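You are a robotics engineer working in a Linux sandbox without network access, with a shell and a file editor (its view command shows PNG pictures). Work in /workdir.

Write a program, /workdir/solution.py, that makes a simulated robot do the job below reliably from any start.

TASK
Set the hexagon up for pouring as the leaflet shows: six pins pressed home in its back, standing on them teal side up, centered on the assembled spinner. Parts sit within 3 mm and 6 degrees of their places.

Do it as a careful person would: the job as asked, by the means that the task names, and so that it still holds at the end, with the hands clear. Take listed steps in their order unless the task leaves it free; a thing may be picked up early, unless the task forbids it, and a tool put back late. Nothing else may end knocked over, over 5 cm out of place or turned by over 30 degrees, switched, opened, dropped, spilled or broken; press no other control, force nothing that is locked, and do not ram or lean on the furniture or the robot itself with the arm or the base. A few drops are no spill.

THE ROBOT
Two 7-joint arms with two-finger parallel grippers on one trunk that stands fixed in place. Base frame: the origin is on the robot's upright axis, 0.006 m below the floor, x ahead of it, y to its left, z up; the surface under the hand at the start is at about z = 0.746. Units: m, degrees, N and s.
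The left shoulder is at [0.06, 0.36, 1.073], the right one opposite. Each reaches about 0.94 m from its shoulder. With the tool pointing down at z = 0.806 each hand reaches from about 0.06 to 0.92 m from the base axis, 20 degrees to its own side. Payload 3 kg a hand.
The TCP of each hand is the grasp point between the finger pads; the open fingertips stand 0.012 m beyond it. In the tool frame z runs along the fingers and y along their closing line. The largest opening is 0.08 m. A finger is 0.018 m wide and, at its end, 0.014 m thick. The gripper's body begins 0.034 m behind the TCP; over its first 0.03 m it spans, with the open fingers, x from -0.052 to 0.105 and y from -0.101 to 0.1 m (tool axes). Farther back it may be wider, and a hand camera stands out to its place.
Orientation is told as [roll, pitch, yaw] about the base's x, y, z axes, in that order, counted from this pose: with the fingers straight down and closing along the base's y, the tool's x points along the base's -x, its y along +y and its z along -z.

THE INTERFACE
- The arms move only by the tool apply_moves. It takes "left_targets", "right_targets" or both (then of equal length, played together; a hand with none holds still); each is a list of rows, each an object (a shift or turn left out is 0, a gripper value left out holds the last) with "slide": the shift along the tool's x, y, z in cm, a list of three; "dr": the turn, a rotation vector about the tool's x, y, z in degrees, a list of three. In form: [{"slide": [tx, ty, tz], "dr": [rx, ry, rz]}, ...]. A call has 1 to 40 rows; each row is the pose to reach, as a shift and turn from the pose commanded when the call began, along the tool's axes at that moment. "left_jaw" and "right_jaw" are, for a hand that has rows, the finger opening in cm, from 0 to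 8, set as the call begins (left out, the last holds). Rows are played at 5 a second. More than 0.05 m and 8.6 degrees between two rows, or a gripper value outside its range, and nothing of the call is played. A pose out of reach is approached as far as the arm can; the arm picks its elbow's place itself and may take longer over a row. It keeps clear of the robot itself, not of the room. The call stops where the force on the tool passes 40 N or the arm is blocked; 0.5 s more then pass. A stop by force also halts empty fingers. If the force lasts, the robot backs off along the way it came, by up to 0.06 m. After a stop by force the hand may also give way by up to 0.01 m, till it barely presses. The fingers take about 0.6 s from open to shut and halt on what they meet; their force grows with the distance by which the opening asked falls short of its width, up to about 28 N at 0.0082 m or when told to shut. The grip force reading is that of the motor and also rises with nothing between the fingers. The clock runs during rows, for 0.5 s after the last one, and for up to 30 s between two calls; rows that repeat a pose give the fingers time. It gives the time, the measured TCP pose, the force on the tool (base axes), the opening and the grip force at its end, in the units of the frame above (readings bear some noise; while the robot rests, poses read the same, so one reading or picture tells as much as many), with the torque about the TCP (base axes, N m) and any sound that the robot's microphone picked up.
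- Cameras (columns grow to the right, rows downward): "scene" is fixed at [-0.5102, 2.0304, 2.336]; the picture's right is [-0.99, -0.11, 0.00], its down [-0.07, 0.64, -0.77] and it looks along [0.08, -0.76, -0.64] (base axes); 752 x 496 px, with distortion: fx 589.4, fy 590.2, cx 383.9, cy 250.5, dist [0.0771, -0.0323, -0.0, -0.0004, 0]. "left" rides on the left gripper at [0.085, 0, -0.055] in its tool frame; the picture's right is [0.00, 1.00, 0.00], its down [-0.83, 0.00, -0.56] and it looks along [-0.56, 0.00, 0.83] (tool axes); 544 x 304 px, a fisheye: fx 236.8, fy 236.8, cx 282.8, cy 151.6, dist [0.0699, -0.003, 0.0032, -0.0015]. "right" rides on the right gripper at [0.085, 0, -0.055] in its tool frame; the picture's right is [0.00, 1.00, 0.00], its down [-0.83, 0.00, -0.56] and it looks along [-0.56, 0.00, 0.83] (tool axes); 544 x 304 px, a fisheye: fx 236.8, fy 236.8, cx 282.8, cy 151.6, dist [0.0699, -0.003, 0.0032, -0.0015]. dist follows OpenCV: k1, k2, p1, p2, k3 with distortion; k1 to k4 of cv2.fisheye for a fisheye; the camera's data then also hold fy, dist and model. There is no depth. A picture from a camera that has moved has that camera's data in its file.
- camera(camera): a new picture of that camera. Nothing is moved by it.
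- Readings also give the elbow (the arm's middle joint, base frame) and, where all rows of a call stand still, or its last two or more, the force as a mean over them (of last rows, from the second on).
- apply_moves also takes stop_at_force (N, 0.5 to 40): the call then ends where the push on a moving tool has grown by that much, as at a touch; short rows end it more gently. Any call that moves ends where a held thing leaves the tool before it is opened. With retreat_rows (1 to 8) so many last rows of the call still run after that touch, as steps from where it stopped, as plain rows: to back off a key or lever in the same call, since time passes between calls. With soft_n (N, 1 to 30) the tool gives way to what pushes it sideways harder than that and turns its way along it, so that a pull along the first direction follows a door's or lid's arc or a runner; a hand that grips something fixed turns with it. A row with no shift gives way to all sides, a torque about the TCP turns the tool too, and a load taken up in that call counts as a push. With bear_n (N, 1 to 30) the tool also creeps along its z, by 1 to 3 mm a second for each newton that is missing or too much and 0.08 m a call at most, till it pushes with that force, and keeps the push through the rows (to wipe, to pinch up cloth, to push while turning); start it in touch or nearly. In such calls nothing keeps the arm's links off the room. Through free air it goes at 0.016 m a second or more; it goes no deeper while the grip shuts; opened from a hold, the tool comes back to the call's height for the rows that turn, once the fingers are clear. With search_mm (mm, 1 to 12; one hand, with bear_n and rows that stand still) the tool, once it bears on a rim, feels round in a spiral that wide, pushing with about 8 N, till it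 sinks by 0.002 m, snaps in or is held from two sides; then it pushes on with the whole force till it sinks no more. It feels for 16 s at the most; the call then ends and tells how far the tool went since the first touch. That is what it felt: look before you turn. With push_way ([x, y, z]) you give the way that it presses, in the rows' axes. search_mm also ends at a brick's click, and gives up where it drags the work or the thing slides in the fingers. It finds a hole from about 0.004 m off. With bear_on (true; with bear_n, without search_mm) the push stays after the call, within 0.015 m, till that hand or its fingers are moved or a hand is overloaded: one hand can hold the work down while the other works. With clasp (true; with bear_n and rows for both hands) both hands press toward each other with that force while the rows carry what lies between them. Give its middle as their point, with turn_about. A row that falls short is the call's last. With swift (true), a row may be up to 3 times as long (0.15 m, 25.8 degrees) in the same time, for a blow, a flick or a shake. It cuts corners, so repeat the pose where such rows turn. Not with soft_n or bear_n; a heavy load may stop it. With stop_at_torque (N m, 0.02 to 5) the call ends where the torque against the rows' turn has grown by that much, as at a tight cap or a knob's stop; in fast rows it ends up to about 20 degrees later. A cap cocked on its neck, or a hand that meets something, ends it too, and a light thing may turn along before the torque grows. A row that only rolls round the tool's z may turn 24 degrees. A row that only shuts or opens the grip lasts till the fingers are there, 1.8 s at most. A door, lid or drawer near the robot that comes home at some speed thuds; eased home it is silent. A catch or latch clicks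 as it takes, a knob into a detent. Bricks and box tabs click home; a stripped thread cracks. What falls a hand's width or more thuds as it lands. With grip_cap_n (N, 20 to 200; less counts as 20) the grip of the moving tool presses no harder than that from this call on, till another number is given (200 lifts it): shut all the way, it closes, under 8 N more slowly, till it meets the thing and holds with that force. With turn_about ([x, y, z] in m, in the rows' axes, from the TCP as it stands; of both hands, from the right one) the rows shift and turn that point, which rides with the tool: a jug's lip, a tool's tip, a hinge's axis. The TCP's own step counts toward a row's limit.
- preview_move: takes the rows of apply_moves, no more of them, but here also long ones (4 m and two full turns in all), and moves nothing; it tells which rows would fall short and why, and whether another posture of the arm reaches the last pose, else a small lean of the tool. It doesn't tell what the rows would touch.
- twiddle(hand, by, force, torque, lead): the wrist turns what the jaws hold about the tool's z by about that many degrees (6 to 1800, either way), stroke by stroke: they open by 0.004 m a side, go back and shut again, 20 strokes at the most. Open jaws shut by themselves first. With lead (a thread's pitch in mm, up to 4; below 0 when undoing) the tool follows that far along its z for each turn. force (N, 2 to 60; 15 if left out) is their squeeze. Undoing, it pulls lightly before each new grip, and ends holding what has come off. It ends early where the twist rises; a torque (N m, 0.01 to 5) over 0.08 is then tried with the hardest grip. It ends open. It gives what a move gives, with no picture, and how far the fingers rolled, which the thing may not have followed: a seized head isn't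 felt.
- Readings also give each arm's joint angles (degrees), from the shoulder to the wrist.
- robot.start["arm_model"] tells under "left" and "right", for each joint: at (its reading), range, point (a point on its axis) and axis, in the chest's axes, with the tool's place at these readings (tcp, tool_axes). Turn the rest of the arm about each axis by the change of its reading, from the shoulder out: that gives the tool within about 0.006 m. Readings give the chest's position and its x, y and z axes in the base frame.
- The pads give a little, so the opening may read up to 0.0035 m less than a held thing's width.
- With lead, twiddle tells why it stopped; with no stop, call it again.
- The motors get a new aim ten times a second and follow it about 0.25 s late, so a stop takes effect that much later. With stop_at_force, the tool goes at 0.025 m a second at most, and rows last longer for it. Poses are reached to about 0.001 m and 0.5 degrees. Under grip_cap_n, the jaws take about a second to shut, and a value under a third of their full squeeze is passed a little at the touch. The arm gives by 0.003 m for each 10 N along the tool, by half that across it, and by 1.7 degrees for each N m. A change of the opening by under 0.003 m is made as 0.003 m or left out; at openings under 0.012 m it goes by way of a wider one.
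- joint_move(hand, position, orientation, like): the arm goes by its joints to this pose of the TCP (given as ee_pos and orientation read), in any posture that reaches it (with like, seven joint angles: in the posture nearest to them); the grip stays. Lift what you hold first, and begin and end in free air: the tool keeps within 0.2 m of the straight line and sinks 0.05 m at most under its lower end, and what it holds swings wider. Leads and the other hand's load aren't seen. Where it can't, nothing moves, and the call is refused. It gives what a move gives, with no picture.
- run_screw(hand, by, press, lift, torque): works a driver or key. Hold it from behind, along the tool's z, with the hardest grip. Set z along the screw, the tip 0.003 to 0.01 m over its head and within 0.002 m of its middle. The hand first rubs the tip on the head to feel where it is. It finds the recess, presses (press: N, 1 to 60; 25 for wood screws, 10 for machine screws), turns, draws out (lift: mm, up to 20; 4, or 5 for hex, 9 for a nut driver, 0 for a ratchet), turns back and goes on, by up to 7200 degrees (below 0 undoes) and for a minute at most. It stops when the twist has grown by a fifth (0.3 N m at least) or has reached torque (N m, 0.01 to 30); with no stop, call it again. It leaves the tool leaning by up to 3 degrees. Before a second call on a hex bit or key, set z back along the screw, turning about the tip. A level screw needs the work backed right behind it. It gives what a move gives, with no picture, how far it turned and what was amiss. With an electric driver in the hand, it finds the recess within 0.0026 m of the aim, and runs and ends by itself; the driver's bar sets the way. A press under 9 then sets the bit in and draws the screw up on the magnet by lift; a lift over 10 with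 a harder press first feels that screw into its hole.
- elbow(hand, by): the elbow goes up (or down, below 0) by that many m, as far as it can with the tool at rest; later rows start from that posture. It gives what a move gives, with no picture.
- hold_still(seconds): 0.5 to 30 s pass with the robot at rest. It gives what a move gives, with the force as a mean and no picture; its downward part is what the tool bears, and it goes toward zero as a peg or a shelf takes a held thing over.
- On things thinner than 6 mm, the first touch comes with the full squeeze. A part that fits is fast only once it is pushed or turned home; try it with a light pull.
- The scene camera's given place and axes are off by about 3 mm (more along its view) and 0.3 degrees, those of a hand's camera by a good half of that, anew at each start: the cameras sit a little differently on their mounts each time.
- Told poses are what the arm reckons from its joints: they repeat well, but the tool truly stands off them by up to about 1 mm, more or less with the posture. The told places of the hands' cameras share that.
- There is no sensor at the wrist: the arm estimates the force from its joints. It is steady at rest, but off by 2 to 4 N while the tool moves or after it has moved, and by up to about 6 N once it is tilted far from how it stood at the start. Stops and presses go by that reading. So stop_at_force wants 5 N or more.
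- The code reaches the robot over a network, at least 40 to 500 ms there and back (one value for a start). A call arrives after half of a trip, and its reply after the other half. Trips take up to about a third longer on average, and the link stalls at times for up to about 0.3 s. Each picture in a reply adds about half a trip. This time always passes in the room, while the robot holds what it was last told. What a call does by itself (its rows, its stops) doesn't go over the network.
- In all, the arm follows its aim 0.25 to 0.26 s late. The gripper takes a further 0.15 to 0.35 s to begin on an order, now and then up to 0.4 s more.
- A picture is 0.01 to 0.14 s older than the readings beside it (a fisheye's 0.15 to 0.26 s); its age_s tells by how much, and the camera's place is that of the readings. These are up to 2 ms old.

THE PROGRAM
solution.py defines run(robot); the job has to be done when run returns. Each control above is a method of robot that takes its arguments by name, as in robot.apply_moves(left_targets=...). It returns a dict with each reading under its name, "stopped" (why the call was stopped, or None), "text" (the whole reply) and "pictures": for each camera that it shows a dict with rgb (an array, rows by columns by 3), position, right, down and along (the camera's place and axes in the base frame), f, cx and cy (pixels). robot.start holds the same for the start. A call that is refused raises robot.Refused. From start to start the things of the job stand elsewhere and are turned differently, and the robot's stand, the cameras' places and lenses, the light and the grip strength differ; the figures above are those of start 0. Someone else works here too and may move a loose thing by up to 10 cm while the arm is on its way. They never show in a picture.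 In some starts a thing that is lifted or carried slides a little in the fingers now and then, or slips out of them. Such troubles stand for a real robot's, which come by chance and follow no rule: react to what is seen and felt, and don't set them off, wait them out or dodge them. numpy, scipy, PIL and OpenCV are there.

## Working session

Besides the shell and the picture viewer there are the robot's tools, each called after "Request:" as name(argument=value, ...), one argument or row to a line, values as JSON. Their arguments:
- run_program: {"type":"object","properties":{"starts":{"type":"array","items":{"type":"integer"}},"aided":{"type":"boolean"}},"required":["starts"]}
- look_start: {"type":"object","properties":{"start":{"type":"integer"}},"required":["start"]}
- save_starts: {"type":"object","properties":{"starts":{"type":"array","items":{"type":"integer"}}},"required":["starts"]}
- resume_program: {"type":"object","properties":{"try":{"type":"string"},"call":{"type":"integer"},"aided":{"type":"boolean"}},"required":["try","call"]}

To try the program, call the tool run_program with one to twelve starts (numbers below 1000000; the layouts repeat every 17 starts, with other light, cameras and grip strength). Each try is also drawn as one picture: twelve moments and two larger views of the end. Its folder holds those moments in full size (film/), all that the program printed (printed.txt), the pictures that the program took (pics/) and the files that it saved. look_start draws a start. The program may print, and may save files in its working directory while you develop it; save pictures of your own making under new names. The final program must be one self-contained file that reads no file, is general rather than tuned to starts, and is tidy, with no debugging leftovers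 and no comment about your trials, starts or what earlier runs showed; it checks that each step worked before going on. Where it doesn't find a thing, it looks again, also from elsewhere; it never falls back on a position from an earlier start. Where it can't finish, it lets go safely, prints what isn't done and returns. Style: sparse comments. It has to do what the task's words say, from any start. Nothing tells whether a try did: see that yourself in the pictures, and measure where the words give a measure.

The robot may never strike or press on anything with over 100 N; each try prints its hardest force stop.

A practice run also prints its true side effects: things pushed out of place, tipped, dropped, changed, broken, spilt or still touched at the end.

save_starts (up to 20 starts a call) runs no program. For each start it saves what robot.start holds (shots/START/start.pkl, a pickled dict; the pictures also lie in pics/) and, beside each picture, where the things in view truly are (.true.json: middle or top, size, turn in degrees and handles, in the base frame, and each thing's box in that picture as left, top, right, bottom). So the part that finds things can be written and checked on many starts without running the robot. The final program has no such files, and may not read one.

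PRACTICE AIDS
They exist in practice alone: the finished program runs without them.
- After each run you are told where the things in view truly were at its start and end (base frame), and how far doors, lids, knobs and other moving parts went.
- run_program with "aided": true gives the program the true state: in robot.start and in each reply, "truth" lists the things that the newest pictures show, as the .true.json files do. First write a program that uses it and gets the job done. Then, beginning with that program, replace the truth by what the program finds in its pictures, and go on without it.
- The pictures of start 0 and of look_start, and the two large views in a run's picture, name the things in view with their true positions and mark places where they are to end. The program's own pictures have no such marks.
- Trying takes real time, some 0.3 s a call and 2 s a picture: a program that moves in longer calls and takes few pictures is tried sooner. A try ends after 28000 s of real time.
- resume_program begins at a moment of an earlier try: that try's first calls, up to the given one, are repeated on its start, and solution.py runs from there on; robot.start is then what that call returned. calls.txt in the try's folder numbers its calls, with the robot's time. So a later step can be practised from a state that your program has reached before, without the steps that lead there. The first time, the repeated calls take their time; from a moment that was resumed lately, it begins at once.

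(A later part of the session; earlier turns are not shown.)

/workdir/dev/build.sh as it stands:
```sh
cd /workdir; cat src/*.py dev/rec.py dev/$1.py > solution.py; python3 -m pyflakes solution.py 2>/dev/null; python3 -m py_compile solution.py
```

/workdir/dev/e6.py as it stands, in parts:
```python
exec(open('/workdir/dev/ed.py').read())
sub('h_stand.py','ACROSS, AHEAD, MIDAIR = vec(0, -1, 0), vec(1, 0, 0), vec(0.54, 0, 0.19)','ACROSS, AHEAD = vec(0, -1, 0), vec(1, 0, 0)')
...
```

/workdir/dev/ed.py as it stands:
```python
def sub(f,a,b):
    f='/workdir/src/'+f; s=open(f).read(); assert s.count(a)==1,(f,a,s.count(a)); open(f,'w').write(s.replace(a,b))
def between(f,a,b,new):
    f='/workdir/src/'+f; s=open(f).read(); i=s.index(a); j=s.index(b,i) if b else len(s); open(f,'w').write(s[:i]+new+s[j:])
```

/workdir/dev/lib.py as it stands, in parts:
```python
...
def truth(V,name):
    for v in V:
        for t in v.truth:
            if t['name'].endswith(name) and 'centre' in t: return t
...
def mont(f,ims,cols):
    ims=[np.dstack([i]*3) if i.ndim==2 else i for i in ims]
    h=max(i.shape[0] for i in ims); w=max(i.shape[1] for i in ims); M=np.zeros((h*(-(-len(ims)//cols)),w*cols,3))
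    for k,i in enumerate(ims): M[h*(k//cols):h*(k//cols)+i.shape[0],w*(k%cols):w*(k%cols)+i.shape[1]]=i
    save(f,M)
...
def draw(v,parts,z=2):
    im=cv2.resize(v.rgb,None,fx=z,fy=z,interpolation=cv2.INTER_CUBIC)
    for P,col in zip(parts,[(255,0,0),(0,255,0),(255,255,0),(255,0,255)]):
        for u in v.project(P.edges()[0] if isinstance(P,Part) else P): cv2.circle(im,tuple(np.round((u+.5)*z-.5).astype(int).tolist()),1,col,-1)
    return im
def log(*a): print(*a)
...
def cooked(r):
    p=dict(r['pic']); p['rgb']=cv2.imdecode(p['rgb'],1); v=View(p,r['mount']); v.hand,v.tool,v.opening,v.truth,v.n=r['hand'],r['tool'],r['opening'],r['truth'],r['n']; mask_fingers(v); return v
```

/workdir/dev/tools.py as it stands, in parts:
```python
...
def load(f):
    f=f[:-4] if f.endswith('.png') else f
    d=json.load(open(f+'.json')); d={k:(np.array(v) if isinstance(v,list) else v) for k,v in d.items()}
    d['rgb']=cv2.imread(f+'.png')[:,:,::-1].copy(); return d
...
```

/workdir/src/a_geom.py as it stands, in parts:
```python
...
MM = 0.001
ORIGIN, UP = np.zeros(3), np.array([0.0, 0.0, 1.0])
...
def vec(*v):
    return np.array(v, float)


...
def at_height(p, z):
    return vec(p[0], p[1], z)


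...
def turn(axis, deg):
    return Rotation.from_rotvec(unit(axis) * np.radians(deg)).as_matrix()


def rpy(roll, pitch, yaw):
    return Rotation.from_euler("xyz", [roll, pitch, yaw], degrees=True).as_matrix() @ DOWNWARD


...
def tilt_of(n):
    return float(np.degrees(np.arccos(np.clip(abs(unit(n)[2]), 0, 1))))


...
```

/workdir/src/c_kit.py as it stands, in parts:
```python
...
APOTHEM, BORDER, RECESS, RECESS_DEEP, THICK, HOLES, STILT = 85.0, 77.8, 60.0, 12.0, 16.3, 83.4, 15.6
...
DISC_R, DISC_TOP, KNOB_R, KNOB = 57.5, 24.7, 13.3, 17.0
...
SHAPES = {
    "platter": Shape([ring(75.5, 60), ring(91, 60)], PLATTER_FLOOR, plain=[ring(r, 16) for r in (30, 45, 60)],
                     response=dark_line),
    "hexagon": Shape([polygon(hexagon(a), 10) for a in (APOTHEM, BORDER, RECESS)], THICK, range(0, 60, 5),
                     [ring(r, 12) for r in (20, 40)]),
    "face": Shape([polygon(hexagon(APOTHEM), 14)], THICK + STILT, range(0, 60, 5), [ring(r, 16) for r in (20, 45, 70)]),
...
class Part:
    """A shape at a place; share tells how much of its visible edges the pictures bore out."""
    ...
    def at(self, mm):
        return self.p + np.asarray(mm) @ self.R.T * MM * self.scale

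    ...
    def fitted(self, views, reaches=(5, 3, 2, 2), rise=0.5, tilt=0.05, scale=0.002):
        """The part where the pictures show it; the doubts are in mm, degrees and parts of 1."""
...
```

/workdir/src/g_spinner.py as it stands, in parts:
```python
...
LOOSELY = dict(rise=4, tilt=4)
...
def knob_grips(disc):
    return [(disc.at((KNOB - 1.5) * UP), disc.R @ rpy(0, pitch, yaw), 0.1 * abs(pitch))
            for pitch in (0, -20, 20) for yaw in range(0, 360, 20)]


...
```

```bash
cd /workdir && python3 - <<'EOF'
exec(open('dev/ed.py').read())
sub('g_spinner.py','''    return [(disc.at((KNOB - 1.5) * UP), disc.R @ rpy(0, pitch, yaw), 0.1 * abs(pitch))
            for pitch in (0, -20, 20) for yaw in range(0, 360, 20)]''','''    return [(disc.at((KNOB + rise) * UP), disc.R @ rpy(0, pitch, yaw), 0.1 * abs(pitch))
            for pitch, rise in ((0, -1.5), (-20, 0.5), (20, 0.5)) for yaw in range(0, 360, 20)]''')
EOF
sh dev/build.sh full
```

```text
(no output)
```

Request:
run_program(
  starts=[1005,1006,1009,422,423,424,425,426,427,428,429,430],
  aided=true,
)

```text
start 1005: the program ran to its end; ended at 1061 s after 464 calls; force stops 0; side effects: none; picture: runs/051_start1005/film.png
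truly, at the start (base frame, m): spinner foot middle [0.685, 0.051, 0.777], turned -11.0 degrees; small turntable disc middle [0.543, 0.141, 0.778], turned -105.0 degrees; round drip platter middle [0.717, 0.25, 0.778], turned -105.0 degrees; small hexagon panel middle [0.633, -0.282, 0.765], turned -116.0 degrees; jumbo pin middle [0.56, -0.081, 0.764], turned 172.0 degrees; jumbo pin middle [0.436, -0.19, 0.772], turned 75.0 degrees; jumbo pin middle [0.426, -0.228, 0.772], turned 75.0 degrees; jumbo pin middle [0.416, -0.265, 0.772], turned 75.0 degrees; jumbo pin middle [0.384, -0.281, 0.764], turned 34.0 degrees; jumbo pin middle [0.42, -0.344, 0.764], turned -71.0 degrees; spinner kit board middle [0.603, -0.03, 0.764], turned -105.0 degrees
truly, at the end (base frame, m): spinner foot middle [0.686, 0.051, 0.777], turned -11.0 degrees; round drip platter middle [0.686, 0.051, 0.811], turned -111.0 degrees; small hexagon panel middle [0.686, 0.05, 0.834], turned -166.0 degrees; jumbo pin middle [0.605, 0.031, 0.821], turned 27.0 degrees; jumbo pin middle [0.662, -0.029, 0.822], turned 50.0 degrees
While pressing the six pins home: the hexagon has moved
While pressing the six pins home: the right hand was stopped: stopped in row 5 (right hand): the held thing left the tool; the commanded pose is now the measured one
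While setting the platter on the disc: the left hand was stopped: stopped in row 11 (left hand): the held thing left the tool; the commanded pose is now the measured one

start 1006: the program ran to its end; ended at 986 s after 504 calls; force stops 0; side effects: none; picture: runs/051_start1006/film.png
truly, at the start (base frame, m): spinner foot middle [0.544, 0.206, 0.77], turned -99.0 degrees; small turntable disc middle [0.336, 0.246, 0.77], turned -170.0 degrees; round drip platter middle [0.452, 0.485, 0.771], turned -76.0 degrees; small hexagon panel middle [0.628, -0.011, 0.758], turned -44.0 degrees; jumbo pin middle [0.435, 0.129, 0.756], turned -124.0 degrees; jumbo pin middle [0.463, -0.026, 0.756], turned -44.0 degrees; jumbo pin middle [0.403, -0.076, 0.756], turned -157.0 degrees; jumbo pin middle [0.436, -0.102, 0.764], turned 104.0 degrees; jumbo pin middle [0.405, -0.129, 0.756], turned 97.0 degrees; jumbo pin middle [0.403, -0.23, 0.748], turned -166.0 degrees; spinner kit board middle [0.486, 0.189, 0.756], turned -76.0 degrees; spinner leaflet middle [0.858, 0.2, 0.875], turned -78.0 degrees
truly, at the end (base frame, m): spinner foot middle [0.544, 0.206, 0.77], turned -99.0 degrees; round drip platter middle [0.545, 0.206, 0.803], turned -137.0 degrees; small hexagon panel middle [0.545, 0.206, 0.826], turned -158.0 degrees; jumbo pin middle [0.533, 0.125, 0.813], turned 70.0 degrees; jumbo pin middle [0.609, 0.156, 0.813], turned -40.0 degrees; rumpled yellow t-shirt middle [0.528, 0.752, 0.778], its own corners (two of the hem, then the upper outer ends) [[0.51, 0.83, 0.744], [0.537, 0.762, 0.744], [0.45, 0.685, 0.743], [0.596, 0.825, 0.743]], the middle of its top edge [0.535, 0.669, 0.747], 19% lying open
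While pressing the six pins home: the left hand was stopped: stopped in row 7 (left hand): the held thing left the tool; the commanded pose is now the measured one

start 1009: the program ran to its end; ended at 822 s after 438 calls; force stops 0; side effects: none; picture: runs/051_start1009/film.png
truly, at the start (base frame, m): spinner foot middle [0.675, -0.02, 0.765], turned 105.0 degrees; small turntable disc middle [0.483, 0.092, 0.766], turned 152.0 degrees; round drip platter middle [0.593, 0.372, 0.766], turned -78.0 degrees; small hexagon panel middle [0.771, -0.225, 0.753], turned 39.0 degrees; jumbo pin middle [0.494, -0.034, 0.751], turned 73.0 degrees; jumbo pin middle [0.581, -0.123, 0.751], turned 65.0 degrees; jumbo pin middle [0.567, -0.171, 0.751], turned 84.0 degrees; jumbo pin middle [0.554, -0.234, 0.76], turned 102.0 degrees; jumbo pin middle [0.563, -0.273, 0.76], turned 102.0 degrees; jumbo pin middle [0.624, -0.298, 0.751], turned 146.0 degrees; spinner kit board middle [0.617, 0.065, 0.751], turned -78.0 degrees; spinner leaflet middle [0.941, 0.173, 0.869], turned -78.0 degrees
truly, at the end (base frame, m): spinner foot middle [0.675, -0.02, 0.765], turned 105.0 degrees; round drip platter middle [0.676, -0.019, 0.8], turned -80.0 degrees; small hexagon panel middle [0.677, -0.021, 0.823], turned 69.0 degrees; jumbo pin middle [0.647, -0.1, 0.81], turned 77.0 degrees; jumbo pin middle [0.594, -0.034, 0.81], turned 84.0 degrees; rumpled yellow t-shirt middle [0.683, 0.653, 0.773], its own corners (two of the hem, then the upper outer ends) [[0.668, 0.731, 0.738], [0.693, 0.662, 0.738], [0.602, 0.588, 0.738], [0.754, 0.723, 0.738]], the middle of its top edge [0.687, 0.569, 0.742], 19% lying open

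start 422: the program ran to its end; ended at 917 s after 492 calls; force stops 0; side effects: none; picture: runs/051_start422/film.png
truly, at the start (base frame, m): spinner foot middle [0.684, 0.138, 0.763], turned -83.0 degrees; small turntable disc middle [0.521, 0.066, 0.763], turned -38.0 degrees; round drip platter middle [0.649, 0.431, 0.764], turned -83.0 degrees; small hexagon panel middle [0.789, -0.162, 0.751], turned 15.0 degrees; jumbo pin middle [0.726, 0.022, 0.749], turned -14.0 degrees; jumbo pin middle [0.507, -0.074, 0.747], turned -162.0 degrees; jumbo pin middle [0.555, -0.112, 0.757], turned 97.0 degrees; jumbo pin middle [0.601, -0.14, 0.749], turned -109.0 degrees; jumbo pin middle [0.55, -0.229, 0.749], turned 172.0 degrees; jumbo pin middle [0.612, -0.248, 0.749], turned -84.0 degrees; spinner kit board middle [0.646, 0.133, 0.749], turned -83.0 degrees
truly, at the end (base frame, m): spinner foot middle [0.685, 0.138, 0.763], turned -83.0 degrees; round drip platter middle [0.686, 0.139, 0.796], turned -83.0 degrees; small hexagon panel middle [0.686, 0.138, 0.818], turned 141.0 degrees; jumbo pin middle [0.609, 0.109, 0.807], turned 1.0 degrees; jumbo pin middle [0.673, 0.057, 0.806], turned 45.0 degrees

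start 423: the program ran to its end; ended at 1551 s after 800 calls; force stops 0; side effects: none; picture: runs/051_start423/film.png
truly, at the start (base frame, m): spinner foot middle [0.575, 0.201, 0.771], turned 11.0 degrees; small turntable disc middle [0.4, 0.29, 0.772], turned -84.0 degrees; round drip platter middle [0.519, 0.45, 0.772], turned -84.0 degrees; small hexagon panel middle [0.569, -0.066, 0.759], turned 31.0 degrees; jumbo pin middle [0.314, 0.208, 0.75], turned -107.0 degrees; jumbo pin middle [0.387, 0.133, 0.758], turned 26.0 degrees; jumbo pin middle [0.406, -0.111, 0.758], turned 7.0 degrees; jumbo pin middle [0.396, -0.143, 0.758], turned 67.0 degrees; jumbo pin middle [0.414, -0.189, 0.758], turned 153.0 degrees; jumbo pin middle [0.491, -0.252, 0.758], turned 113.0 degrees; spinner kit board middle [0.514, 0.156, 0.758], turned -84.0 degrees; rumpled yellow t-shirt middle [0.628, 0.723, 0.78], its own corners (two of the hem, then the upper outer ends) [[0.62, 0.802, 0.745], [0.638, 0.731, 0.746], [0.542, 0.666, 0.745], [0.705, 0.787, 0.745]], the middle of its top edge [0.625, 0.64, 0.749], 19% lying open
truly, at the end (base frame, m): spinner foot middle [0.576, 0.201, 0.771], turned 11.0 degrees; round drip platter middle [0.577, 0.201, 0.804], turned -112.0 degrees; small hexagon panel middle [0.578, 0.202, 0.826], turned 143.0 degrees; jumbo pin middle [0.587, 0.282, 0.814], turned -65.0 degrees; jumbo pin middle [0.513, 0.25, 0.814], turned 154.0 degrees; jumbo pin middle [0.504, 0.17, 0.814], turned 114.0 degrees; spinner kit board middle [0.515, 0.157, 0.758], turned -83.0 degrees
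While pressing the six pins home: the pin is not in the left hand
While standing the hexagon on the platter's middle: the hexagon's side can't be got at
While standing the hexagon on the platter's middle: the hexagon's side can't be got at
While standing the hexagon on the platter's middle: the hexagon's side can't be got at
While standing the hexagon on the platter's middle: the hexagon's side can't be got at
While standing the hexagon on the platter's middle: the hexagon's side can't be got at
While standing the hexagon on the platter's middle: the hexagon's side can't be got at
While standing the hexagon on the platter's middle: the hexagon's side can't be got at
While standing the hexagon on the platter's middle: the hexagon's side can't be got at
While standing the hexagon on the platter's middle: the hexagon's side can't be got at
While standing the hexagon on the platter's middle: the hexagon's side can't be got at

start 424: the program ran to its end; ended at 1005 s after 470 calls; force stops 0; side effects: none; picture: runs/051_start424/film.png
truly, at the start (base frame, m): spinner foot middle [0.37, 0.121, 0.767], turned 108.0 degrees; small turntable disc middle [0.345, 0.303, 0.768], turned -74.0 degrees; round drip platter middle [0.437, 0.484, 0.768], turned -74.0 degrees; small hexagon panel middle [0.667, -0.035, 0.755], turned 18.0 degrees; jumbo pin middle [0.324, 0.199, 0.754], turned 104.0 degrees; jumbo pin middle [0.495, 0.099, 0.754], turned -97.0 degrees; jumbo pin middle [0.399, -0.072, 0.754], turned -156.0 degrees; jumbo pin middle [0.482, -0.083, 0.754], turned -132.0 degrees; jumbo pin middle [0.454, -0.145, 0.762], turned 106.0 degrees; jumbo pin middle [0.551, -0.189, 0.754], turned -44.0 degrees; spinner kit board middle [0.483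, 0.188, 0.754], turned -74.0 degrees; spinner leaflet middle [0.843, 0.297, 0.872], turned -72.0 degrees
truly, at the end (base frame, m): spinner foot middle [0.37, 0.121, 0.767], turned 108.0 degrees; round drip platter middle [0.37, 0.12, 0.801], turned -73.0 degrees; small hexagon panel middle [0.37, 0.12, 0.823], turned 122.0 degrees; jumbo pin middle [0.414, 0.05, 0.811], turned 29.0 degrees; rumpled yellow t-shirt middle [0.518, 0.783, 0.776], its own corners (two of the hem, then the upper outer ends) [[0.499, 0.86, 0.741], [0.527, 0.793, 0.741], [0.441, 0.714, 0.741], [0.585, 0.857, 0.741]], the middle of its top edge [0.527, 0.7, 0.744], 19% lying open
While pressing the six pins home: the right hand was stopped: stopped in row 5 (right hand): the held thing left the tool; the commanded pose is now the measured one

start 425: the program ran to its end; ended at 1021 s after 508 calls; force stops 1, the hardest at 40 N; side effects: none; picture: runs/051_start425/film.png
truly, at the start (base frame, m): spinner foot middle [0.563, 0.016, 0.774], turned -97.0 degrees; small turntable disc middle [0.417, 0.054, 0.775], turned 82.0 degrees; round drip platter middle [0.599, 0.313, 0.775], turned -97.0 degrees; small hexagon panel middle [0.549, -0.219, 0.762], turned -150.0 degrees; jumbo pin middle [0.337, -0.095, 0.753], turned 180.0 degrees; jumbo pin middle [0.328, -0.141, 0.753], turned -95.0 degrees; jumbo pin middle [0.376, -0.2, 0.769], turned 83.0 degrees; jumbo pin middle [0.341, -0.234, 0.761], turned 128.0 degrees; jumbo pin middle [0.383, -0.323, 0.761], turned -145.0 degrees; jumbo pin middle [0.414, -0.373, 0.761], turned -145.0 degrees; spinner kit board middle [0.524, 0.021, 0.761], turned -97.0 degrees
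truly, at the end (base frame, m): spinner foot middle [0.563, 0.016, 0.774], turned -97.0 degrees; round drip platter middle [0.564, 0.017, 0.808], turned -97.0 degrees; small hexagon panel middle [0.564, 0.017, 0.831], turned -114.0 degrees; jumbo pin middle [0.53, -0.059, 0.819], turned 16.0 degrees; jumbo pin middle [0.613, -0.05, 0.82], turned 16.0 degrees; jumbo pin middle [0.481, 0.009, 0.818], turned 20.0 degrees

start 426: the program ran to its end; ended at 1081 s after 536 calls; force stops 0; side effects: none; picture: runs/051_start426/film.png
truly, at the start (base frame, m): spinner foot middle [0.532, 0.108, 0.757], turned 16.0 degrees; small turntable disc middle [0.473, 0.274, 0.758], turned -83.0 degrees; round drip platter middle [0.591, 0.434, 0.758], turned -83.0 degrees; small hexagon panel middle [0.735, -0.141, 0.746], turned -8.0 degrees; jumbo pin middle [0.437, -0.032, 0.737], turned 158.0 degrees; jumbo pin middle [0.539, -0.066, 0.744], turned 100.0 degrees; jumbo pin middle [0.473, -0.111, 0.744], turned 143.0 degrees; jumbo pin middle [0.532, -0.136, 0.744], turned 130.0 degrees; jumbo pin middle [0.555, -0.192, 0.744], turned 87.0 degrees; jumbo pin middle [0.504, -0.257, 0.744], turned 26.0 degrees; spinner kit board middle [0.588, 0.142, 0.744], turned -83.0 degrees
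truly, at the end (base frame, m): spinner foot middle [0.533, 0.108, 0.757], turned 16.0 degrees; round drip platter middle [0.534, 0.108, 0.79], turned -82.0 degrees; small hexagon panel middle [0.534, 0.109, 0.812], turned 132.0 degrees; jumbo pin middle [0.455, 0.092, 0.8], turned 41.0 degrees; jumbo pin middle [0.509, 0.032, 0.8], turned 92.0 degrees; jumbo pin middle [0.588, 0.049, 0.8], turned 77.0 degrees; rumpled yellow t-shirt middle [0.698, 0.709, 0.766], its own corners (two of the hem, then the upper outer ends) [[0.69, 0.788, 0.732], [0.709, 0.717, 0.732], [0.612, 0.651, 0.731], [0.775, 0.773, 0.731]], the middle of its top edge [0.696, 0.626, 0.735], 19% lying open

start 427: the program ran to its end; ended at 1025 s after 497 calls; force stops 0; side effects: none; picture: runs/051_start427/film.png
truly, at the start (base frame, m): spinner foot middle [0.685, 0.051, 0.777], turned -11.0 degrees; small turntable disc middle [0.543, 0.141, 0.778], turned -105.0 degrees; round drip platter middle [0.717, 0.25, 0.778], turned -105.0 degrees; small hexagon panel middle [0.633, -0.282, 0.765], turned -116.0 degrees; jumbo pin middle [0.56, -0.081, 0.764], turned 172.0 degrees; jumbo pin middle [0.436, -0.19, 0.772], turned 75.0 degrees; jumbo pin middle [0.426, -0.228, 0.772], turned 75.0 degrees; jumbo pin middle [0.416, -0.265, 0.772], turned 75.0 degrees; jumbo pin middle [0.384, -0.281, 0.764], turned 34.0 degrees; jumbo pin middle [0.42, -0.344, 0.764], turned -71.0 degrees; spinner kit board middle [0.603, -0.03, 0.764], turned -105.0 degrees; rumpled yellow t-shirt middle [0.915, 0.457, 0.785], its own corners (two of the hem, then the upper outer ends) [[0.936, 0.533, 0.751], [0.927, 0.461, 0.751], [0.813, 0.435, 0.75], [1.009, 0.488, 0.75]],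 the middle of its top edge [0.881, 0.38, 0.754], 19% lying open
truly, at the end (base frame, m): spinner foot middle [0.686, 0.051, 0.777], turned -11.0 degrees; round drip platter middle [0.685, 0.051, 0.811], turned -102.0 degrees; small hexagon panel middle [0.686, 0.051, 0.834], turned -106.0 degrees; jumbo pin middle [0.605, 0.032, 0.821], turned -86.0 degrees; jumbo pin middle [0.662, -0.028, 0.821], turned 134.0 degrees
While pressing the six pins home: the pin has slid in the fingers

start 428: the program ran to its end; ended at 943 s after 478 calls; force stops 1, the hardest at 40 N; side effects: none; picture: runs/051_start428/film.png
truly, at the start (base frame, m): spinner foot middle [0.544, 0.206, 0.77], turned -99.0 degrees; small turntable disc middle [0.336, 0.246, 0.77], turned -170.0 degrees; round drip platter middle [0.452, 0.485, 0.771], turned -76.0 degrees; small hexagon panel middle [0.628, -0.011, 0.758], turned -44.0 degrees; jumbo pin middle [0.435, 0.129, 0.756], turned -124.0 degrees; jumbo pin middle [0.463, -0.026, 0.756], turned -44.0 degrees; jumbo pin middle [0.403, -0.076, 0.756], turned -157.0 degrees; jumbo pin middle [0.436, -0.102, 0.764], turned 104.0 degrees; jumbo pin middle [0.405, -0.129, 0.756], turned 97.0 degrees; jumbo pin middle [0.403, -0.23, 0.748], turned -166.0 degrees; spinner kit board middle [0.486, 0.189, 0.756], turned -76.0 degrees; rumpled yellow t-shirt middle [0.528, 0.752, 0.778], its own corners (two of the hem, then the upper outer ends) [[0.51, 0.83, 0.744], [0.537, 0.762, 0.744], [0.45, 0.685, 0.743], [0.596, 0.825, 0.743]], the middle of its top edge [0.535, 0.669, 0.747], 19% lying open
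truly, at the end (base frame, m): spinner foot middle [0.544, 0.206, 0.77], turned -99.0 degrees; round drip platter middle [0.545, 0.206, 0.803], turned -137.0 degrees; small hexagon panel middle [0.546, 0.206, 0.825], turned -158.0 degrees; jumbo pin middle [0.611, 0.155, 0.813], turned 133.0 degrees; jumbo pin middle [0.535, 0.125, 0.813], turned 59.0 degrees; rumpled yellow t-shirt middle [0.528, 0.752, 0.778], its own corners (two of the hem, then the upper outer ends) [[0.51, 0.83, 0.744], [0.537, 0.762, 0.744], [0.45, 0.685, 0.743], [0.596, 0.825, 0.743]], the middle of its top edge [0.535, 0.669, 0.747], 19% lying open

start 429: the program ran to its end; ended at 1017 s after 539 calls; force stops 1, the hardest at 40 N; side effects: none; picture: runs/051_start429/film.png
truly, at the start (base frame, m): spinner foot middle [0.649, 0.105, 0.759], turned 49.0 degrees; small turntable disc middle [0.507, 0.264, 0.76], turned -79.0 degrees; round drip platter middle [0.614, 0.436, 0.76], turned -79.0 degrees; small hexagon panel middle [0.765, -0.15, 0.747], turned -54.0 degrees; jumbo pin middle [0.505, -0.019, 0.746], turned -176.0 degrees; jumbo pin middle [0.595, -0.054, 0.746], turned 130.0 degrees; jumbo pin middle [0.529, -0.119, 0.746], turned -155.0 degrees; jumbo pin middle [0.595, -0.138, 0.746], turned 166.0 degrees; jumbo pin middle [0.555, -0.175, 0.746], turned -29.0 degrees; jumbo pin middle [0.632, -0.227, 0.746], turned -93.0 degrees; spinner kit board middle [0.634, 0.138, 0.746], turned -79.0 degrees
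truly, at the end (base frame, m): spinner foot middle [0.65, 0.106, 0.759], turned 50.0 degrees; round drip platter middle [0.65, 0.105, 0.793], turned -81.0 degrees; small hexagon panel middle [0.65, 0.105, 0.815], turned -43.0 degrees; jumbo pin middle [0.632, 0.025, 0.803], turned 108.0 degrees; jumbo pin middle [0.572, 0.081, 0.803], turned 115.0 degrees; rumpled yellow t-shirt middle [0.709, 0.692, 0.768], its own corners (two of the hem, then the upper outer ends) [[0.697, 0.771, 0.733], [0.719, 0.701, 0.733], [0.626, 0.631, 0.733], [0.782, 0.76, 0.733]], the middle of its top edge [0.71, 0.609, 0.736], 19% lying open
truly, parts that move: brown carton back bottom flap turns from 90 (shut) to 0 (open) degrees: 0 at the start, 0 to 0 on the way, 0 at the end; brown carton right bottom flap turns from 90 (shut) to 0 (open) degrees: -0 at the start, -0 to -0 on the way, -0 at the end; brown carton front bottom flap turns from 90 (shut) to 0 (open) degrees: 0 at the start, 0 to 0 on the way, 0 at the end; brown carton back wall turns from 90 (shut) to 0 (open) degrees: 178 at the start, 178 to 178 on the way, 178 at the end; brown carton left bottom flap turns from 90 (shut) to 0 (open) degrees: 0 at the start, 0 to 0 on the way, 0 at the end

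start 430: the program ran to its end; ended at 875 s after 454 calls; force stops 0; side effects: none; picture: runs/051_start430/film.png
truly, at the start (base frame, m): spinner foot middle [0.582, 0.101, 0.763], turned 99.0 degrees; small turntable disc middle [0.378, 0.204, 0.764], turned 114.0 degrees; round drip platter middle [0.511, 0.439, 0.764], turned -79.0 degrees; small hexagon panel middle [0.623, -0.153, 0.751], turned -78.0 degrees; jumbo pin middle [0.49, -0.036, 0.749], turned -77.0 degrees; jumbo pin middle [0.45, -0.083, 0.758], turned 101.0 degrees; jumbo pin middle [0.458, -0.121, 0.758], turned 101.0 degrees; jumbo pin middle [0.496, -0.129, 0.749], turned 159.0 degrees; jumbo pin middle [0.502, -0.245, 0.749], turned -14.0 degrees; jumbo pin middle [0.451, -0.285, 0.749], turned 131.0 degrees; spinner kit board middle [0.531, 0.136, 0.749], turned -79.0 degrees
truly, at the end (base frame, m): spinner foot middle [0.582, 0.101, 0.763], turned 99.0 degrees; round drip platter middle [0.582, 0.102, 0.797], turned -111.0 degrees; small hexagon panel middle [0.581, 0.104, 0.82], turned -164.0 degrees; jumbo pin middle [0.561, 0.023, 0.809], turned 33.0 degrees; jumbo pin middle [0.641, 0.045, 0.807], turned 72.0 degrees; jumbo pin middle [0.501, 0.081, 0.807], turned 82.0 degrees; rumpled yellow t-shirt middle [0.594, 0.709, 0.771], its own corners (two of the hem, then the upper outer ends) [[0.579, 0.787, 0.736], [0.603, 0.718, 0.737], [0.513, 0.645, 0.736], [0.665, 0.779, 0.736]], the middle of its top edge [0.597, 0.626, 0.74], 19% lying open
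```

```bash
cd /workdir && grep -n "face in hand\|centred\|refind face\|TRUTH\|TROUBLE\|fallen" runs/051_start423/log.txt | sed -n 1,32p | cut -c1-200; python3 dev/y10.py 'runs/051*' | tail -n +2; for d in runs/051_*; do echo $d $(grep "centred" $d/log.txt | tail -1 | cut -c1-120) $(grep -c centred $d/log.txt); grep TRUTH $d/log.txt | tail -2 | cut -c1-100; done
```

```text
23:[161 334s] TROUBLE the pin is not in the left hand
112:[479 964s]    TRUTH panel [0.598, -0.068, 0.941] 73.0 57 [0.837, 1.045]
115:[495 1002s] face in hand [-1.1  0.9 -4.2] [-0.004  0.003  1.   ] 0.6 0.96
116:[495 1002s]    TRUTH panel [0.597, -0.068, 0.94] 121.0 180 [0.932, 0.948]
118:[510 1033s] refind face [ 1.6 -1.2  1. ] 0.5 0.92
119:[510 1033s] centred? [ 2.  -1.3  0. ] 1.0 0.5 0.92 rim 1.0 [0.5763 0.2014 0.8007]
120:[510 1033s]    TRUTH panel [0.579, 0.2, 0.826] 144.0 180 [0.818, 0.834]
121:[510 1033s]    TRUTH platter [0.577, 0.201, 0.804] -112.0 0 [0.798, 0.81]
122:[520 1052s] refind face [-0.3  0.3 -0.2] 0.6 0.9
123:[520 1052s] centred? [1.  0.9 0. ] 0.8 0.6 0.9 rim 1.0 [0.5762 0.2014 0.8007]
124:[520 1052s]    TRUTH panel [0.578, 0.202, 0.826] 143.0 180 [0.818, 0.834]
125:[520 1052s]    TRUTH platter [0.577, 0.201, 0.804] -112.0 0 [0.798, 0.81]
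126:[520 1052s] TROUBLE the hexagon's side can't be got at
129:[529 1065s] fallen face [0.5802 0.1837 0.7987]
130:[529 1065s]    TRUTH panel [0.578, 0.202, 0.826] 143.0 180 [0.818, 0.834]
131:[529 1065s]    TRUTH platter [0.577, 0.201, 0.804] -112.0 0 [0.798, 0.81]
132:[534 1076s] refind face [ 0.5 -2.8  6.1] 1.3 0.26
137:[546 1098s] refind face [-0.1  1.1  5.1] 0.7 0.9
138:[550 1107s] refind face [ 0.1  0.1 -0.2] 0.4 0.92
139:[550 1107s] centred? [1.1 0.8 0. ] 0.0 0.4 0.92 rim 1.0 [0.5764 0.2014 0.8007]
140:[550 1107s]    TRUTH panel [0.578, 0.202, 0.826] 143.0 180 [0.818, 0.834]
141:[550 1107s]    TRUTH platter [0.577, 0.201, 0.804] -112.0 0 [0.798, 0.81]
142:[550 1107s] TROUBLE the hexagon's side can't be got at
145:[559 1118s] fallen face [0.583  0.186  0.7987]
146:[559 1118s]    TRUTH panel [0.578, 0.202, 0.826] 143.0 180 [0.818, 0.834]
147:[559 1118s]    TRUTH platter [0.577, 0.201, 0.804] -112.0 0 [0.798, 0.81]
148:[564 1129s] refind face [-0.2 -3.6  5.5] 1.0 0.19
153:[576 1152s] refind face [0.7 3.  2.8] 0.8 0.92
154:[580 1160s] refind face [-0.2  0.  -0.1] 0.6 0.93
155:[580 1160s] centred? [1.  0.7 0. ] -0.2 0.6 0.93 rim 1.0 [0.5762 0.2014 0.8007]
156:[580 1160s]    TRUTH panel [0.578, 0.202, 0.826] 143.0 180 [0.818, 0.834]
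157:[580 1160s]    TRUTH platter [0.577, 0.201, 0.804] -112.0 0 [0.798, 0.81]
051_start425 152 right row 2  t at 40 N (t rows 2 [0.   0.   0.15] [0. 0. 0.] {}
      [0.5511, -0.1354, 0.7837] [0.0, 0.0, 69.6] [49.7, 31.6, -22.5, 126.7, 27.0, 26.2, -63.9] [-4.4, -0.7, 14.4] 0.012
      [0.5518, -0.1356, 0.7808] [0.0, 0.1, 69.6] [49.5, 32.0, -22.3, 126.5, 27.0, 26.1, -63.9] [-1.0, 1.3, 1.6] 0.012
051_start428 438 right row 7  t at 40 N (t rows 7 [0. 0. 2.] [ 0. -0. -0.] {'stop_at_force': 8}
      [0.6292, -0.0892, 0.7974] [0.2, 0.1, 15.0] [9.5, 38.8, 16.2, 107.8, -17.1, 35.8, 21.3] [1.3, -0.4, 1.2] 0.0244
      [0.6294, -0.0888, 0.778] [0.1, 0.1, 15.0] [10.3, 41.1, 15.4, 107.0, -17.8, 34.3, 21.8] [0.5, -2.0, 1.3] 0.0244
051_start429 217 right row 2  t at 40 N (t rows 2 [0.   0.   0.15] [0. 0. 0.] {}
      [0.7881, -0.2322, 0.7708] [-0.3, -0.3, 54.9] [26.9, 60.6, -23.5, 73.9, 26.8, 50.5, -57.8] [-6.2, 0.1, 18.8] 0.0119
      [0.788, -0.2325, 0.7665] [0.0, 0.0, 54.8] [26.7, 61.2, -23.4, 73.4, 26.7, 50.8, -57.6] [-0.9, -0.1, 0.6] 0.0119
runs/051_start1005 [460 1051s] centred? [-0.1 -1.1 0. ] 0.3 0.6 0.93 rim 1.0 [0.6857 0.0513 0.8081] 1
[460 1051s]    TRUTH panel [0.686, 0.05, 0.834] -166.0 180 [0.825, 0.842]
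[460 1051s]    TRUTH platter [0.686, 0.051, 0.811] -111.0 0 [0.805, 0.817]
runs/051_start1006 [501 980s] centred? [-0. -0.1 0. ] 0.6 0.3 0.96 rim 1.0 [0.5444 0.2057 0.8005] 2
[501 980s]    TRUTH panel [0.545, 0.206, 0.826] -158.0 180 [0.817, 0.834]
[501 980s]    TRUTH platter [0.545, 0.206, 0.803] -137.0 0 [0.797, 0.809]
runs/051_start1009 [434 812s] centred? [ 0.6 -0.6 0. ] 0.9 0.3 0.77 rim 0.93 [ 0.6766 -0.02 0.7973] 1
[434 812s]    TRUTH panel [0.677, -0.021, 0.823] 69.0 180 [0.814, 0.831]
[434 812s]    TRUTH platter [0.676, -0.019, 0.8] -80.0 0 [0.794, 0.805]
runs/051_start422 [488 910s] centred? [ 0.2 -0.9 0. ] 0.2 0.5 0.93 rim 0.99 [0.6859 0.1388 0.7932] 1
[488 910s]    TRUTH panel [0.686, 0.138, 0.818] 141.0 180 [0.809, 0.827]
[488 910s]    TRUTH platter [0.686, 0.139, 0.796] -83.0 0 [0.79, 0.802]
runs/051_start423 [795 1541s] centred? [1.2 0.6 0. ] -0.1 0.6 0.91 rim 1.0 [0.5763 0.2015 0.8007] 11
[795 1541s]    TRUTH panel [0.578, 0.202, 0.826] 143.0 180 [0.818, 0.834]
[795 1541s]    TRUTH platter [0.577, 0.201, 0.804] -112.0 0 [0.798, 0.81]
runs/051_start424 [467 998s] centred? [-0. 0.1 0. ] -0.4 0.3 0.97 rim 1.0 [0.3699 0.1198 0.7982] 2
[467 998s]    TRUTH panel [0.37, 0.12, 0.823] 122.0 180 [0.814, 0.832]
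[467 998s]    TRUTH platter [0.37, 0.12, 0.801] -73.0 0 [0.795, 0.807]
runs/051_start425 [504 1013s] centred? [-0.5 0.4 0. ] 0.4 0.5 0.91 rim 1.0 [0.5642 0.0175 0.8054] 3
[504 1013s]    TRUTH panel [0.564, 0.017, 0.831] -114.0 180 [0.823, 0.84]
[504 1013s]    TRUTH platter [0.564, 0.017, 0.808] -97.0 0 [0.802, 0.814]
runs/051_start426 [533 1074s] centred? [-0.3 0.6 0. ] 0.6 0.3 0.96 rim 1.0 [0.5335 0.1077 0.7881] 2
[533 1074s]    TRUTH panel [0.534, 0.109, 0.812] 132.0 180 [0.804, 0.821]
[533 1074s]    TRUTH platter [0.534, 0.108, 0.79] -82.0 0 [0.784, 0.796]
runs/051_start427 [493 1015s] centred? [0.7 0.2 0. ] 0.5 0.4 0.9 rim 1.0 [0.6851 0.0511 0.8086] 2
[493 1015s]    TRUTH panel [0.686, 0.051, 0.834] -106.0 180 [0.825, 0.843]
[493 1015s]    TRUTH platter [0.685, 0.051, 0.811] -102.0 0 [0.805, 0.817]
runs/051_start428 [475 938s] centred? [ 1.1 -0.3 0. ] 0.6 0.1 0.92 rim 1.0 [0.5447 0.206 0.8 ] 1
[475 938s]    TRUTH panel [0.546, 0.206, 0.825] -158.0 180 [0.817, 0.834]
[475 938s]    TRUTH platter [0.545, 0.206, 0.803] -137.0 0 [0.797, 0.809]
runs/051_start429 [535 1009s] centred? [ 0.1 -0.6 0. ] 0.5 0.9 0.89 rim 0.99 [0.6493 0.1064 0.7891] 2
[535 1009s]    TRUTH panel [0.65, 0.105, 0.815] -43.0 180 [0.807, 0.824]
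[535 1009s]    TRUTH platter [0.65, 0.105, 0.793] -81.0 0 [0.787, 0.798]
runs/051_start430 [451 868s] centred? [-0.8 0.9 0. ] 1.1 1.5 0.77 rim 0.96 [0.5814 0.1029 0.7937] 2
[451 868s]    TRUTH panel [0.581, 0.104, 0.82] -164.0 179 [0.811, 0.83]
[451 868s]    TRUTH platter [0.582, 0.102, 0.797] -111.0 0 [0.791, 0.803]
```

```bash
cd /workdir && python3 dev/audit.py 'runs/051_*'; grep -n "last look hexagon\|shift\|refind hexagon" runs/051_start1005/log.txt | head -8 | cut -c1-200
```

```text
051_start1005 465 {'snap': 6} six@ 430 stray 0 ([0.0, -1.0, 23.0], 180, 0)
051_start1006 505 {'snap': 6} six@ 501 stray 0 ([0.0, 0.0, 23.0], 180, 0)
051_start1009 439 {'snap': 6} six@ 434 stray 0 ([1.0, -2.0, 23.0], 180, 0)
051_start422 493 {'snap': 6} six@ 472 stray 0 ([0.0, -1.0, 22.0], 180, 0)
051_start423 801 {'snap': 6} six@ 800 stray 0 ([1.0, 1.0, 22.0], 180, 0)
051_start424 471 {'snap': 6} six@ 467 stray 0 ([0.0, 0.0, 22.0], 180, 0)
051_start425 509 {'snap': 6} six@ 504 stray 0 ([0.0, 0.0, 23.0], 180, 0)
051_start426 537 {'snap': 6} six@ 507 stray 0 ([0.0, 1.0, 22.0], 180, 0)
051_start427 498 {'snap': 6, 'thud': 1} six@ 493 stray 0 ([1.0, 0.0, 23.0], 180, 0)
051_start428 479 {'snap': 6} six@ 475 stray 0 ([1.0, 0.0, 22.0], 180, 0)
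051_start429 540 {'snap': 6} six@ 509 stray 0 ([0.0, 0.0, 22.0], 180, 0)
051_start430 455 {'snap': 6} six@ 451 stray 0 ([-1.0, 2.0, 23.0], 179, 0)
2:[31 78s] refind hexagon [ 0.2  0.8 -0.5] 0.0 0.97
3:[31 78s] shift [ 0.6323 -0.283   0.7717] [ 0.6088 -0.2805  0.7721] 15 4 6 [0, 1, 2, 3, 4, 5]
4:[33 82s] last look hexagon [0.8 0.2 0.5] 0.98
6:[46 113s] refind hexagon [-0.6  0.1 -0.3] 0.0 0.99
22:[128 279s] shift [ 0.6094 -0.28    0.7726] [ 0.6088 -0.2805  0.7721] 0 3 4 [2, 3, 4, 5]
23:[130 284s] last look hexagon [ 0.7  2.5 -0.1] 0.98
26:[139 303s] refind hexagon [ 0.4  2.8 -1. ] 0.0 0.99
29:[139 303s] shift [ 0.6098 -0.2771  0.7716] [ 0.6088 -0.2805  0.7721] 0 3 4 [2, 3, 4, 5]
```

```bash
cd /workdir && cat dev/lib.py; cat dev/pics.py; cat dev/y7.py | head -40; grep -n "hole\|push\|short" runs/051_start430/log.txt | tail -20 | cut -c1-140; grep -n "centred\|refind face" runs/051_start430/log.txt
```

```text
import sys,pickle,glob,os,time,json
for f in sorted(glob.glob('/workdir/src/*.py')): exec(compile(open(f).read(),f,'exec'))
def records(d):
    f=open(d+'/rec.pkl','rb'); out=[]
    while True:
        try: name,kw,r=pickle.load(f)
        except (EOFError,pickle.UnpicklingError): return out
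        if isinstance(r,dict) and r.get('pictures'):
            for p in r['pictures'].values(): p['rgb']=cv2.imdecode(p['rgb'],1)
        out.append((name,kw,r))
def views(d,mount=None):
    out=[]; last=None
    for n,(name,kw,r) in enumerate(records(d)):
        if isinstance(r,dict) and 'left_ee_pos' in r: last=r
        if name=='camera' and kw['camera']!='scene':
            h=kw['camera']; v=View(r['pictures'][h],np.zeros(6) if mount is None else mount[h])
            v.hand=h; v.tool=(vec(*last[h+'_ee_pos']),rpy(*last[h+'_orientation'])); v.opening=last[h+'_opening']; v.truth=r.get('truth',[]); v.n=n
            if 'mask_fingers' in globals(): mask_fingers(v)
            out.append(v)
    return out
def truth(V,name):
    for v in V:
        for t in v.truth:
            if t['name'].endswith(name) and 'centre' in t: return t
def save(f,im): cv2.imwrite(f,np.ascontiguousarray(np.clip(im,0,255).astype(np.uint8)[:,:,::-1]))
def mont(f,ims,cols):
    ims=[np.dstack([i]*3) if i.ndim==2 else i for i in ims]
    h=max(i.shape[0] for i in ims); w=max(i.shape[1] for i in ims); M=np.zeros((h*(-(-len(ims)//cols)),w*cols,3))
    for k,i in enumerate(ims): M[h*(k//cols):h*(k//cols)+i.shape[0],w*(k%cols):w*(k%cols)+i.shape[1]]=i
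    save(f,M)
def crop(v,P,r=30,z=5,im=None):
    uv=v.project(P); a=(np.arange(2*r*z)+.5)/z-r; A,B=np.meshgrid(a+uv[0],a+uv[1])
    return cv2.remap(v.rgb if im is None else im.astype(np.float32),A.astype(np.float32),B.astype(np.float32),cv2.INTER_CUBIC)
np.set_printoptions(suppress=True,linewidth=200,precision=3)
def state(d,tag):
    s=pickle.load(open(f'{d}/state_{tag}.pkl','rb')); s['parts']={n:Part(SHAPES[v[0]],*v[1:]) for n,v in s['parts'].items()}; return s
def draw(v,parts,z=2):
    im=cv2.resize(v.rgb,None,fx=z,fy=z,interpolation=cv2.INTER_CUBIC)
    for P,col in zip(parts,[(255,0,0),(0,255,0),(255,255,0),(255,0,255)]):
        for u in v.project(P.edges()[0] if isinstance(P,Part) else P): cv2.circle(im,tuple(np.round((u+.5)*z-.5).astype(int).tolist()),1,col,-1)
    return im
def log(*a): print(*a)
def offline(d,tag):
    class Rb: start=records(d)[0][2]; Refused=KeyError
    b=Bench(Rb); s=state(d,tag); b.rig.mount=s.pop('mount'); s['pins']=[Pin(*p) for p in s['pins']]; b.__dict__.update(s); return b
def cooked(r):
    p=dict(r['pic']); p['rgb']=cv2.imdecode(p['rgb'],1); v=View(p,r['mount']); v.hand,v.tool,v.opening,v.truth,v.n=r['hand'],r['tool'],r['opening'],r['truth'],r['n']; mask_fingers(v); return v
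exec(open('/workdir/dev/lib.py').read())
R=records(sys.argv[1]); ims=[]
for n in map(int,sys.argv[2].split(',')):
    name,kw,r=R[n]; im=r['pictures'][kw['camera']]['rgb'].copy(); cv2.putText(im,str(n),(5,20),0,0.6,(255,255,0),1); ims.append(im)
mont('m.png',ims,int(sys.argv[3]) if len(sys.argv)>3 else 2)
exec(open('/workdir/dev/lib.py').read())
def log(*a): pass
H=pickle.load(open('dev/hexes.pkl','rb')); M=[];N=[];S=0
for i,e in enumerate(H):
    V=[cooked(r) for r in e['V']]; t=truth(V[::-1],'panel')
    if not t or t['tilt']>20: continue
    best=max((Part(SHAPES['hexagon'],at_height(t['centre'],e['top']+THICK*MM*e['scale']),turn(UP,t['yaw']+a),e['scale']).fitted(V,(5,3,2,2)) for a in (0,30)),key=lambda p:p.share)
    if best.share<0.65: continue
    pins=standing_pins(V,best); T=[x for x in V[0].truth+V[1].truth if x['name'].endswith(' pin') and x['tilt']<20]
    for hole,pin in zip(HOLE_PLACES,pins):
        there=any(apart(x['centre'],best.at(hole))<0.005 for x in T)
        sh=sum(Patch(v,best.at(hole+8*UP)).shows_pin for v in V)
        if there!=(pin is not None) or sh!=2*there or (pin and (pin.miss>0.07 or tilt_of(pin.n)>6)): print(i,e['d'],e['n'],there,sh,pin and (round(pin.miss,2),round(tilt_of(pin.n))),[v.project(best.at(hole+8*UP)).round() for v in V])
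        if pin: M.append([*(best.local(pin.c)-hole),tilt_of(pin.n),pin.miss])
        S+=1
M=np.array(M); print(S,len(M)); print(np.percentile(M,[0,1,50,99,100],axis=0))
10:[83 185s] short 2.8 [-1.4 -0.3  6.4]
11:[90 193s]    push 9.0 -0.0 [-0.6 -1.4 15.5] 1
18:[128 269s] short 3.0 [ 0.4 -1.1  0.3]
19:[136 278s]    push 10.5 -1.1 [-2.7 -0.9 20. ] 1
28:[192 392s] short 2.6 [-1.  -1.   4.1]
29:[199 400s]    push 9.0 -2.9 [2.7 0.9 6.2] 1
34:[226 453s] short 2.4 [ 0.8 -0.6  5. ]
35:[233 461s]    push 9.0 -1.7 [-4.  -3.4 18.3] 1
43:[285 560s] short 2.2 [-0.6 -1.   4.9]
44:[291 566s]    push 7.5 -1.1 [-2.8  0.9 14.9] 1
48:[310 596s] short 2.8 [ 0.2 -1.1  4. ]
49:[316 603s]    push 7.5 -0.8 [-1.2 -2.8 11.8] 1
51:[324 617s]   hole [ 0.6 -0.2  7.4] 1.6 0.02
52:[324 617s]   hole [0.1 0.1 7.5] 0.7 0.02
53:[324 617s]   hole [ 0.3 -0.3  6.3] 1.8 0.05
54:[324 617s]   hole [ 0.2 -0.3  6.3] 0.8 0.01
55:[324 617s]   hole [ 0.  -0.1  7.6] 0.9 0.01
56:[324 617s]   hole [ 0.6 -0.6  6.7] 1.0 0.02
96:[441 849s] refind face [-0.8 -1.1  0.9] 0.9 0.93
97:[441 849s] centred? [-0.1 -2.2  0. ] 0.9 0.9 0.93 rim 0.99 [0.5813 0.1031 0.7937]
100:[451 868s] refind face [-0.1  0.9  0.1] 1.5 0.77
103:[451 868s] centred? [-0.8  0.9  0. ] 1.1 1.5 0.77 rim 0.96 [0.5814 0.1029 0.7937]
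```

```bash
cd /workdir && cat > dev/z1.py <<'EOF'
exec(open('/workdir/dev/lib.py').read())
import re
out=[]
old=pickle.load(open('dev/faces.pkl','rb')) if os.path.exists('dev/faces.pkl') else []
have={e['d'] for e in old}
for d in sorted(glob.glob('runs/0[345]*')):
    if d in have or not os.path.exists(d+'/rec.pkl') or not os.path.exists(d+'/state_mount_platter.pkl'): continue
    L=[l for l in open(d+'/log.txt') if 'centred?' in l]
    if not L: continue
    s=pickle.load(open(d+'/state_mount_platter.pkl','rb'))
    f=open(d+'/rec.pkl','rb'); R=[]
    while True:
        try: R.append(pickle.load(f))
        except Exception: break
    cams=[]; last=None
    for n,(name,kw,r) in enumerate(R):
        if isinstance(r,dict) and 'left_ee_pos' in r: last=r
        if name=='camera' and kw['camera']!='scene':
            h=kw['camera']; cams.append(dict(pic=r['pictures'][h],mount=s['mount'][h],hand=h,tool=(vec(*last[h+'_ee_pos']),rpy(*last[h+'_orientation'])),opening=last[h+'_opening'],truth=r.get('truth',[]),n=n))
    for l in L[:3]:
        n=int(l[1:].split()[0]); V=[c for c in cams if c['n']<=n][-2:]
        out.append(dict(d=d,n=n,V=V,scale=s['scale'],top=s['top'],platter=s['parts']['platter'],line=l))
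pickle.dump(old+out,open('dev/faces.pkl','wb')); print(len(old),len(out))
EOF
python3 dev/z1.py; cat > dev/z2.py <<'EOF'
exec(open('/workdir/dev/lib.py').read())
F=pickle.load(open('dev/faces.pkl','rb'))
ims=[]
for e in F:
    if (e['d'][-3:],e['n']) not in (('430',451),('009',434)): continue
    V=[cooked(r) for r in e['V']]; t=truth(V[::-1],'panel'); pl=Part(SHAPES['platter'],*e['platter'][1:])
    best=max((Part(SHAPES['face'],at_height(t['centre'],pl.p[2]+(THICK+STILT)*MM*e['scale']),turn(UP,t['yaw']+a),e['scale']).fitted(V,**LOOSELY) for a in (0,30)),key=lambda p:p.share)
    print(best.p,best.share,tilt_of(best.R[:,2]),t)
    ims+=[draw(v,[best])[:,150:950] for v in V]
mont('m.png',ims,2)
EOF
python3 dev/z2.py
```

```text
0 152
[ 0.677 -0.021  0.831] 0.7678571428571429 0.3010098403137904 {'name': 'small hexagon panel', 'centre': [0.677, -0.021, 0.823], 'size': [0.2, 0.173, 0.017], 'yaw': 69.0, 'tilt': 180, 'foot_top_z': [0.814, 0.831]}
[0.581 0.104 0.827] 0.7797619047619048 1.944538067952646 {'name': 'small hexagon panel', 'centre': [0.581, 0.104, 0.82], 'size': [0.198, 0.171, 0.017], 'yaw': -164.0, 'tilt': 179, 'foot_top_z': [0.811, 0.83]}
```

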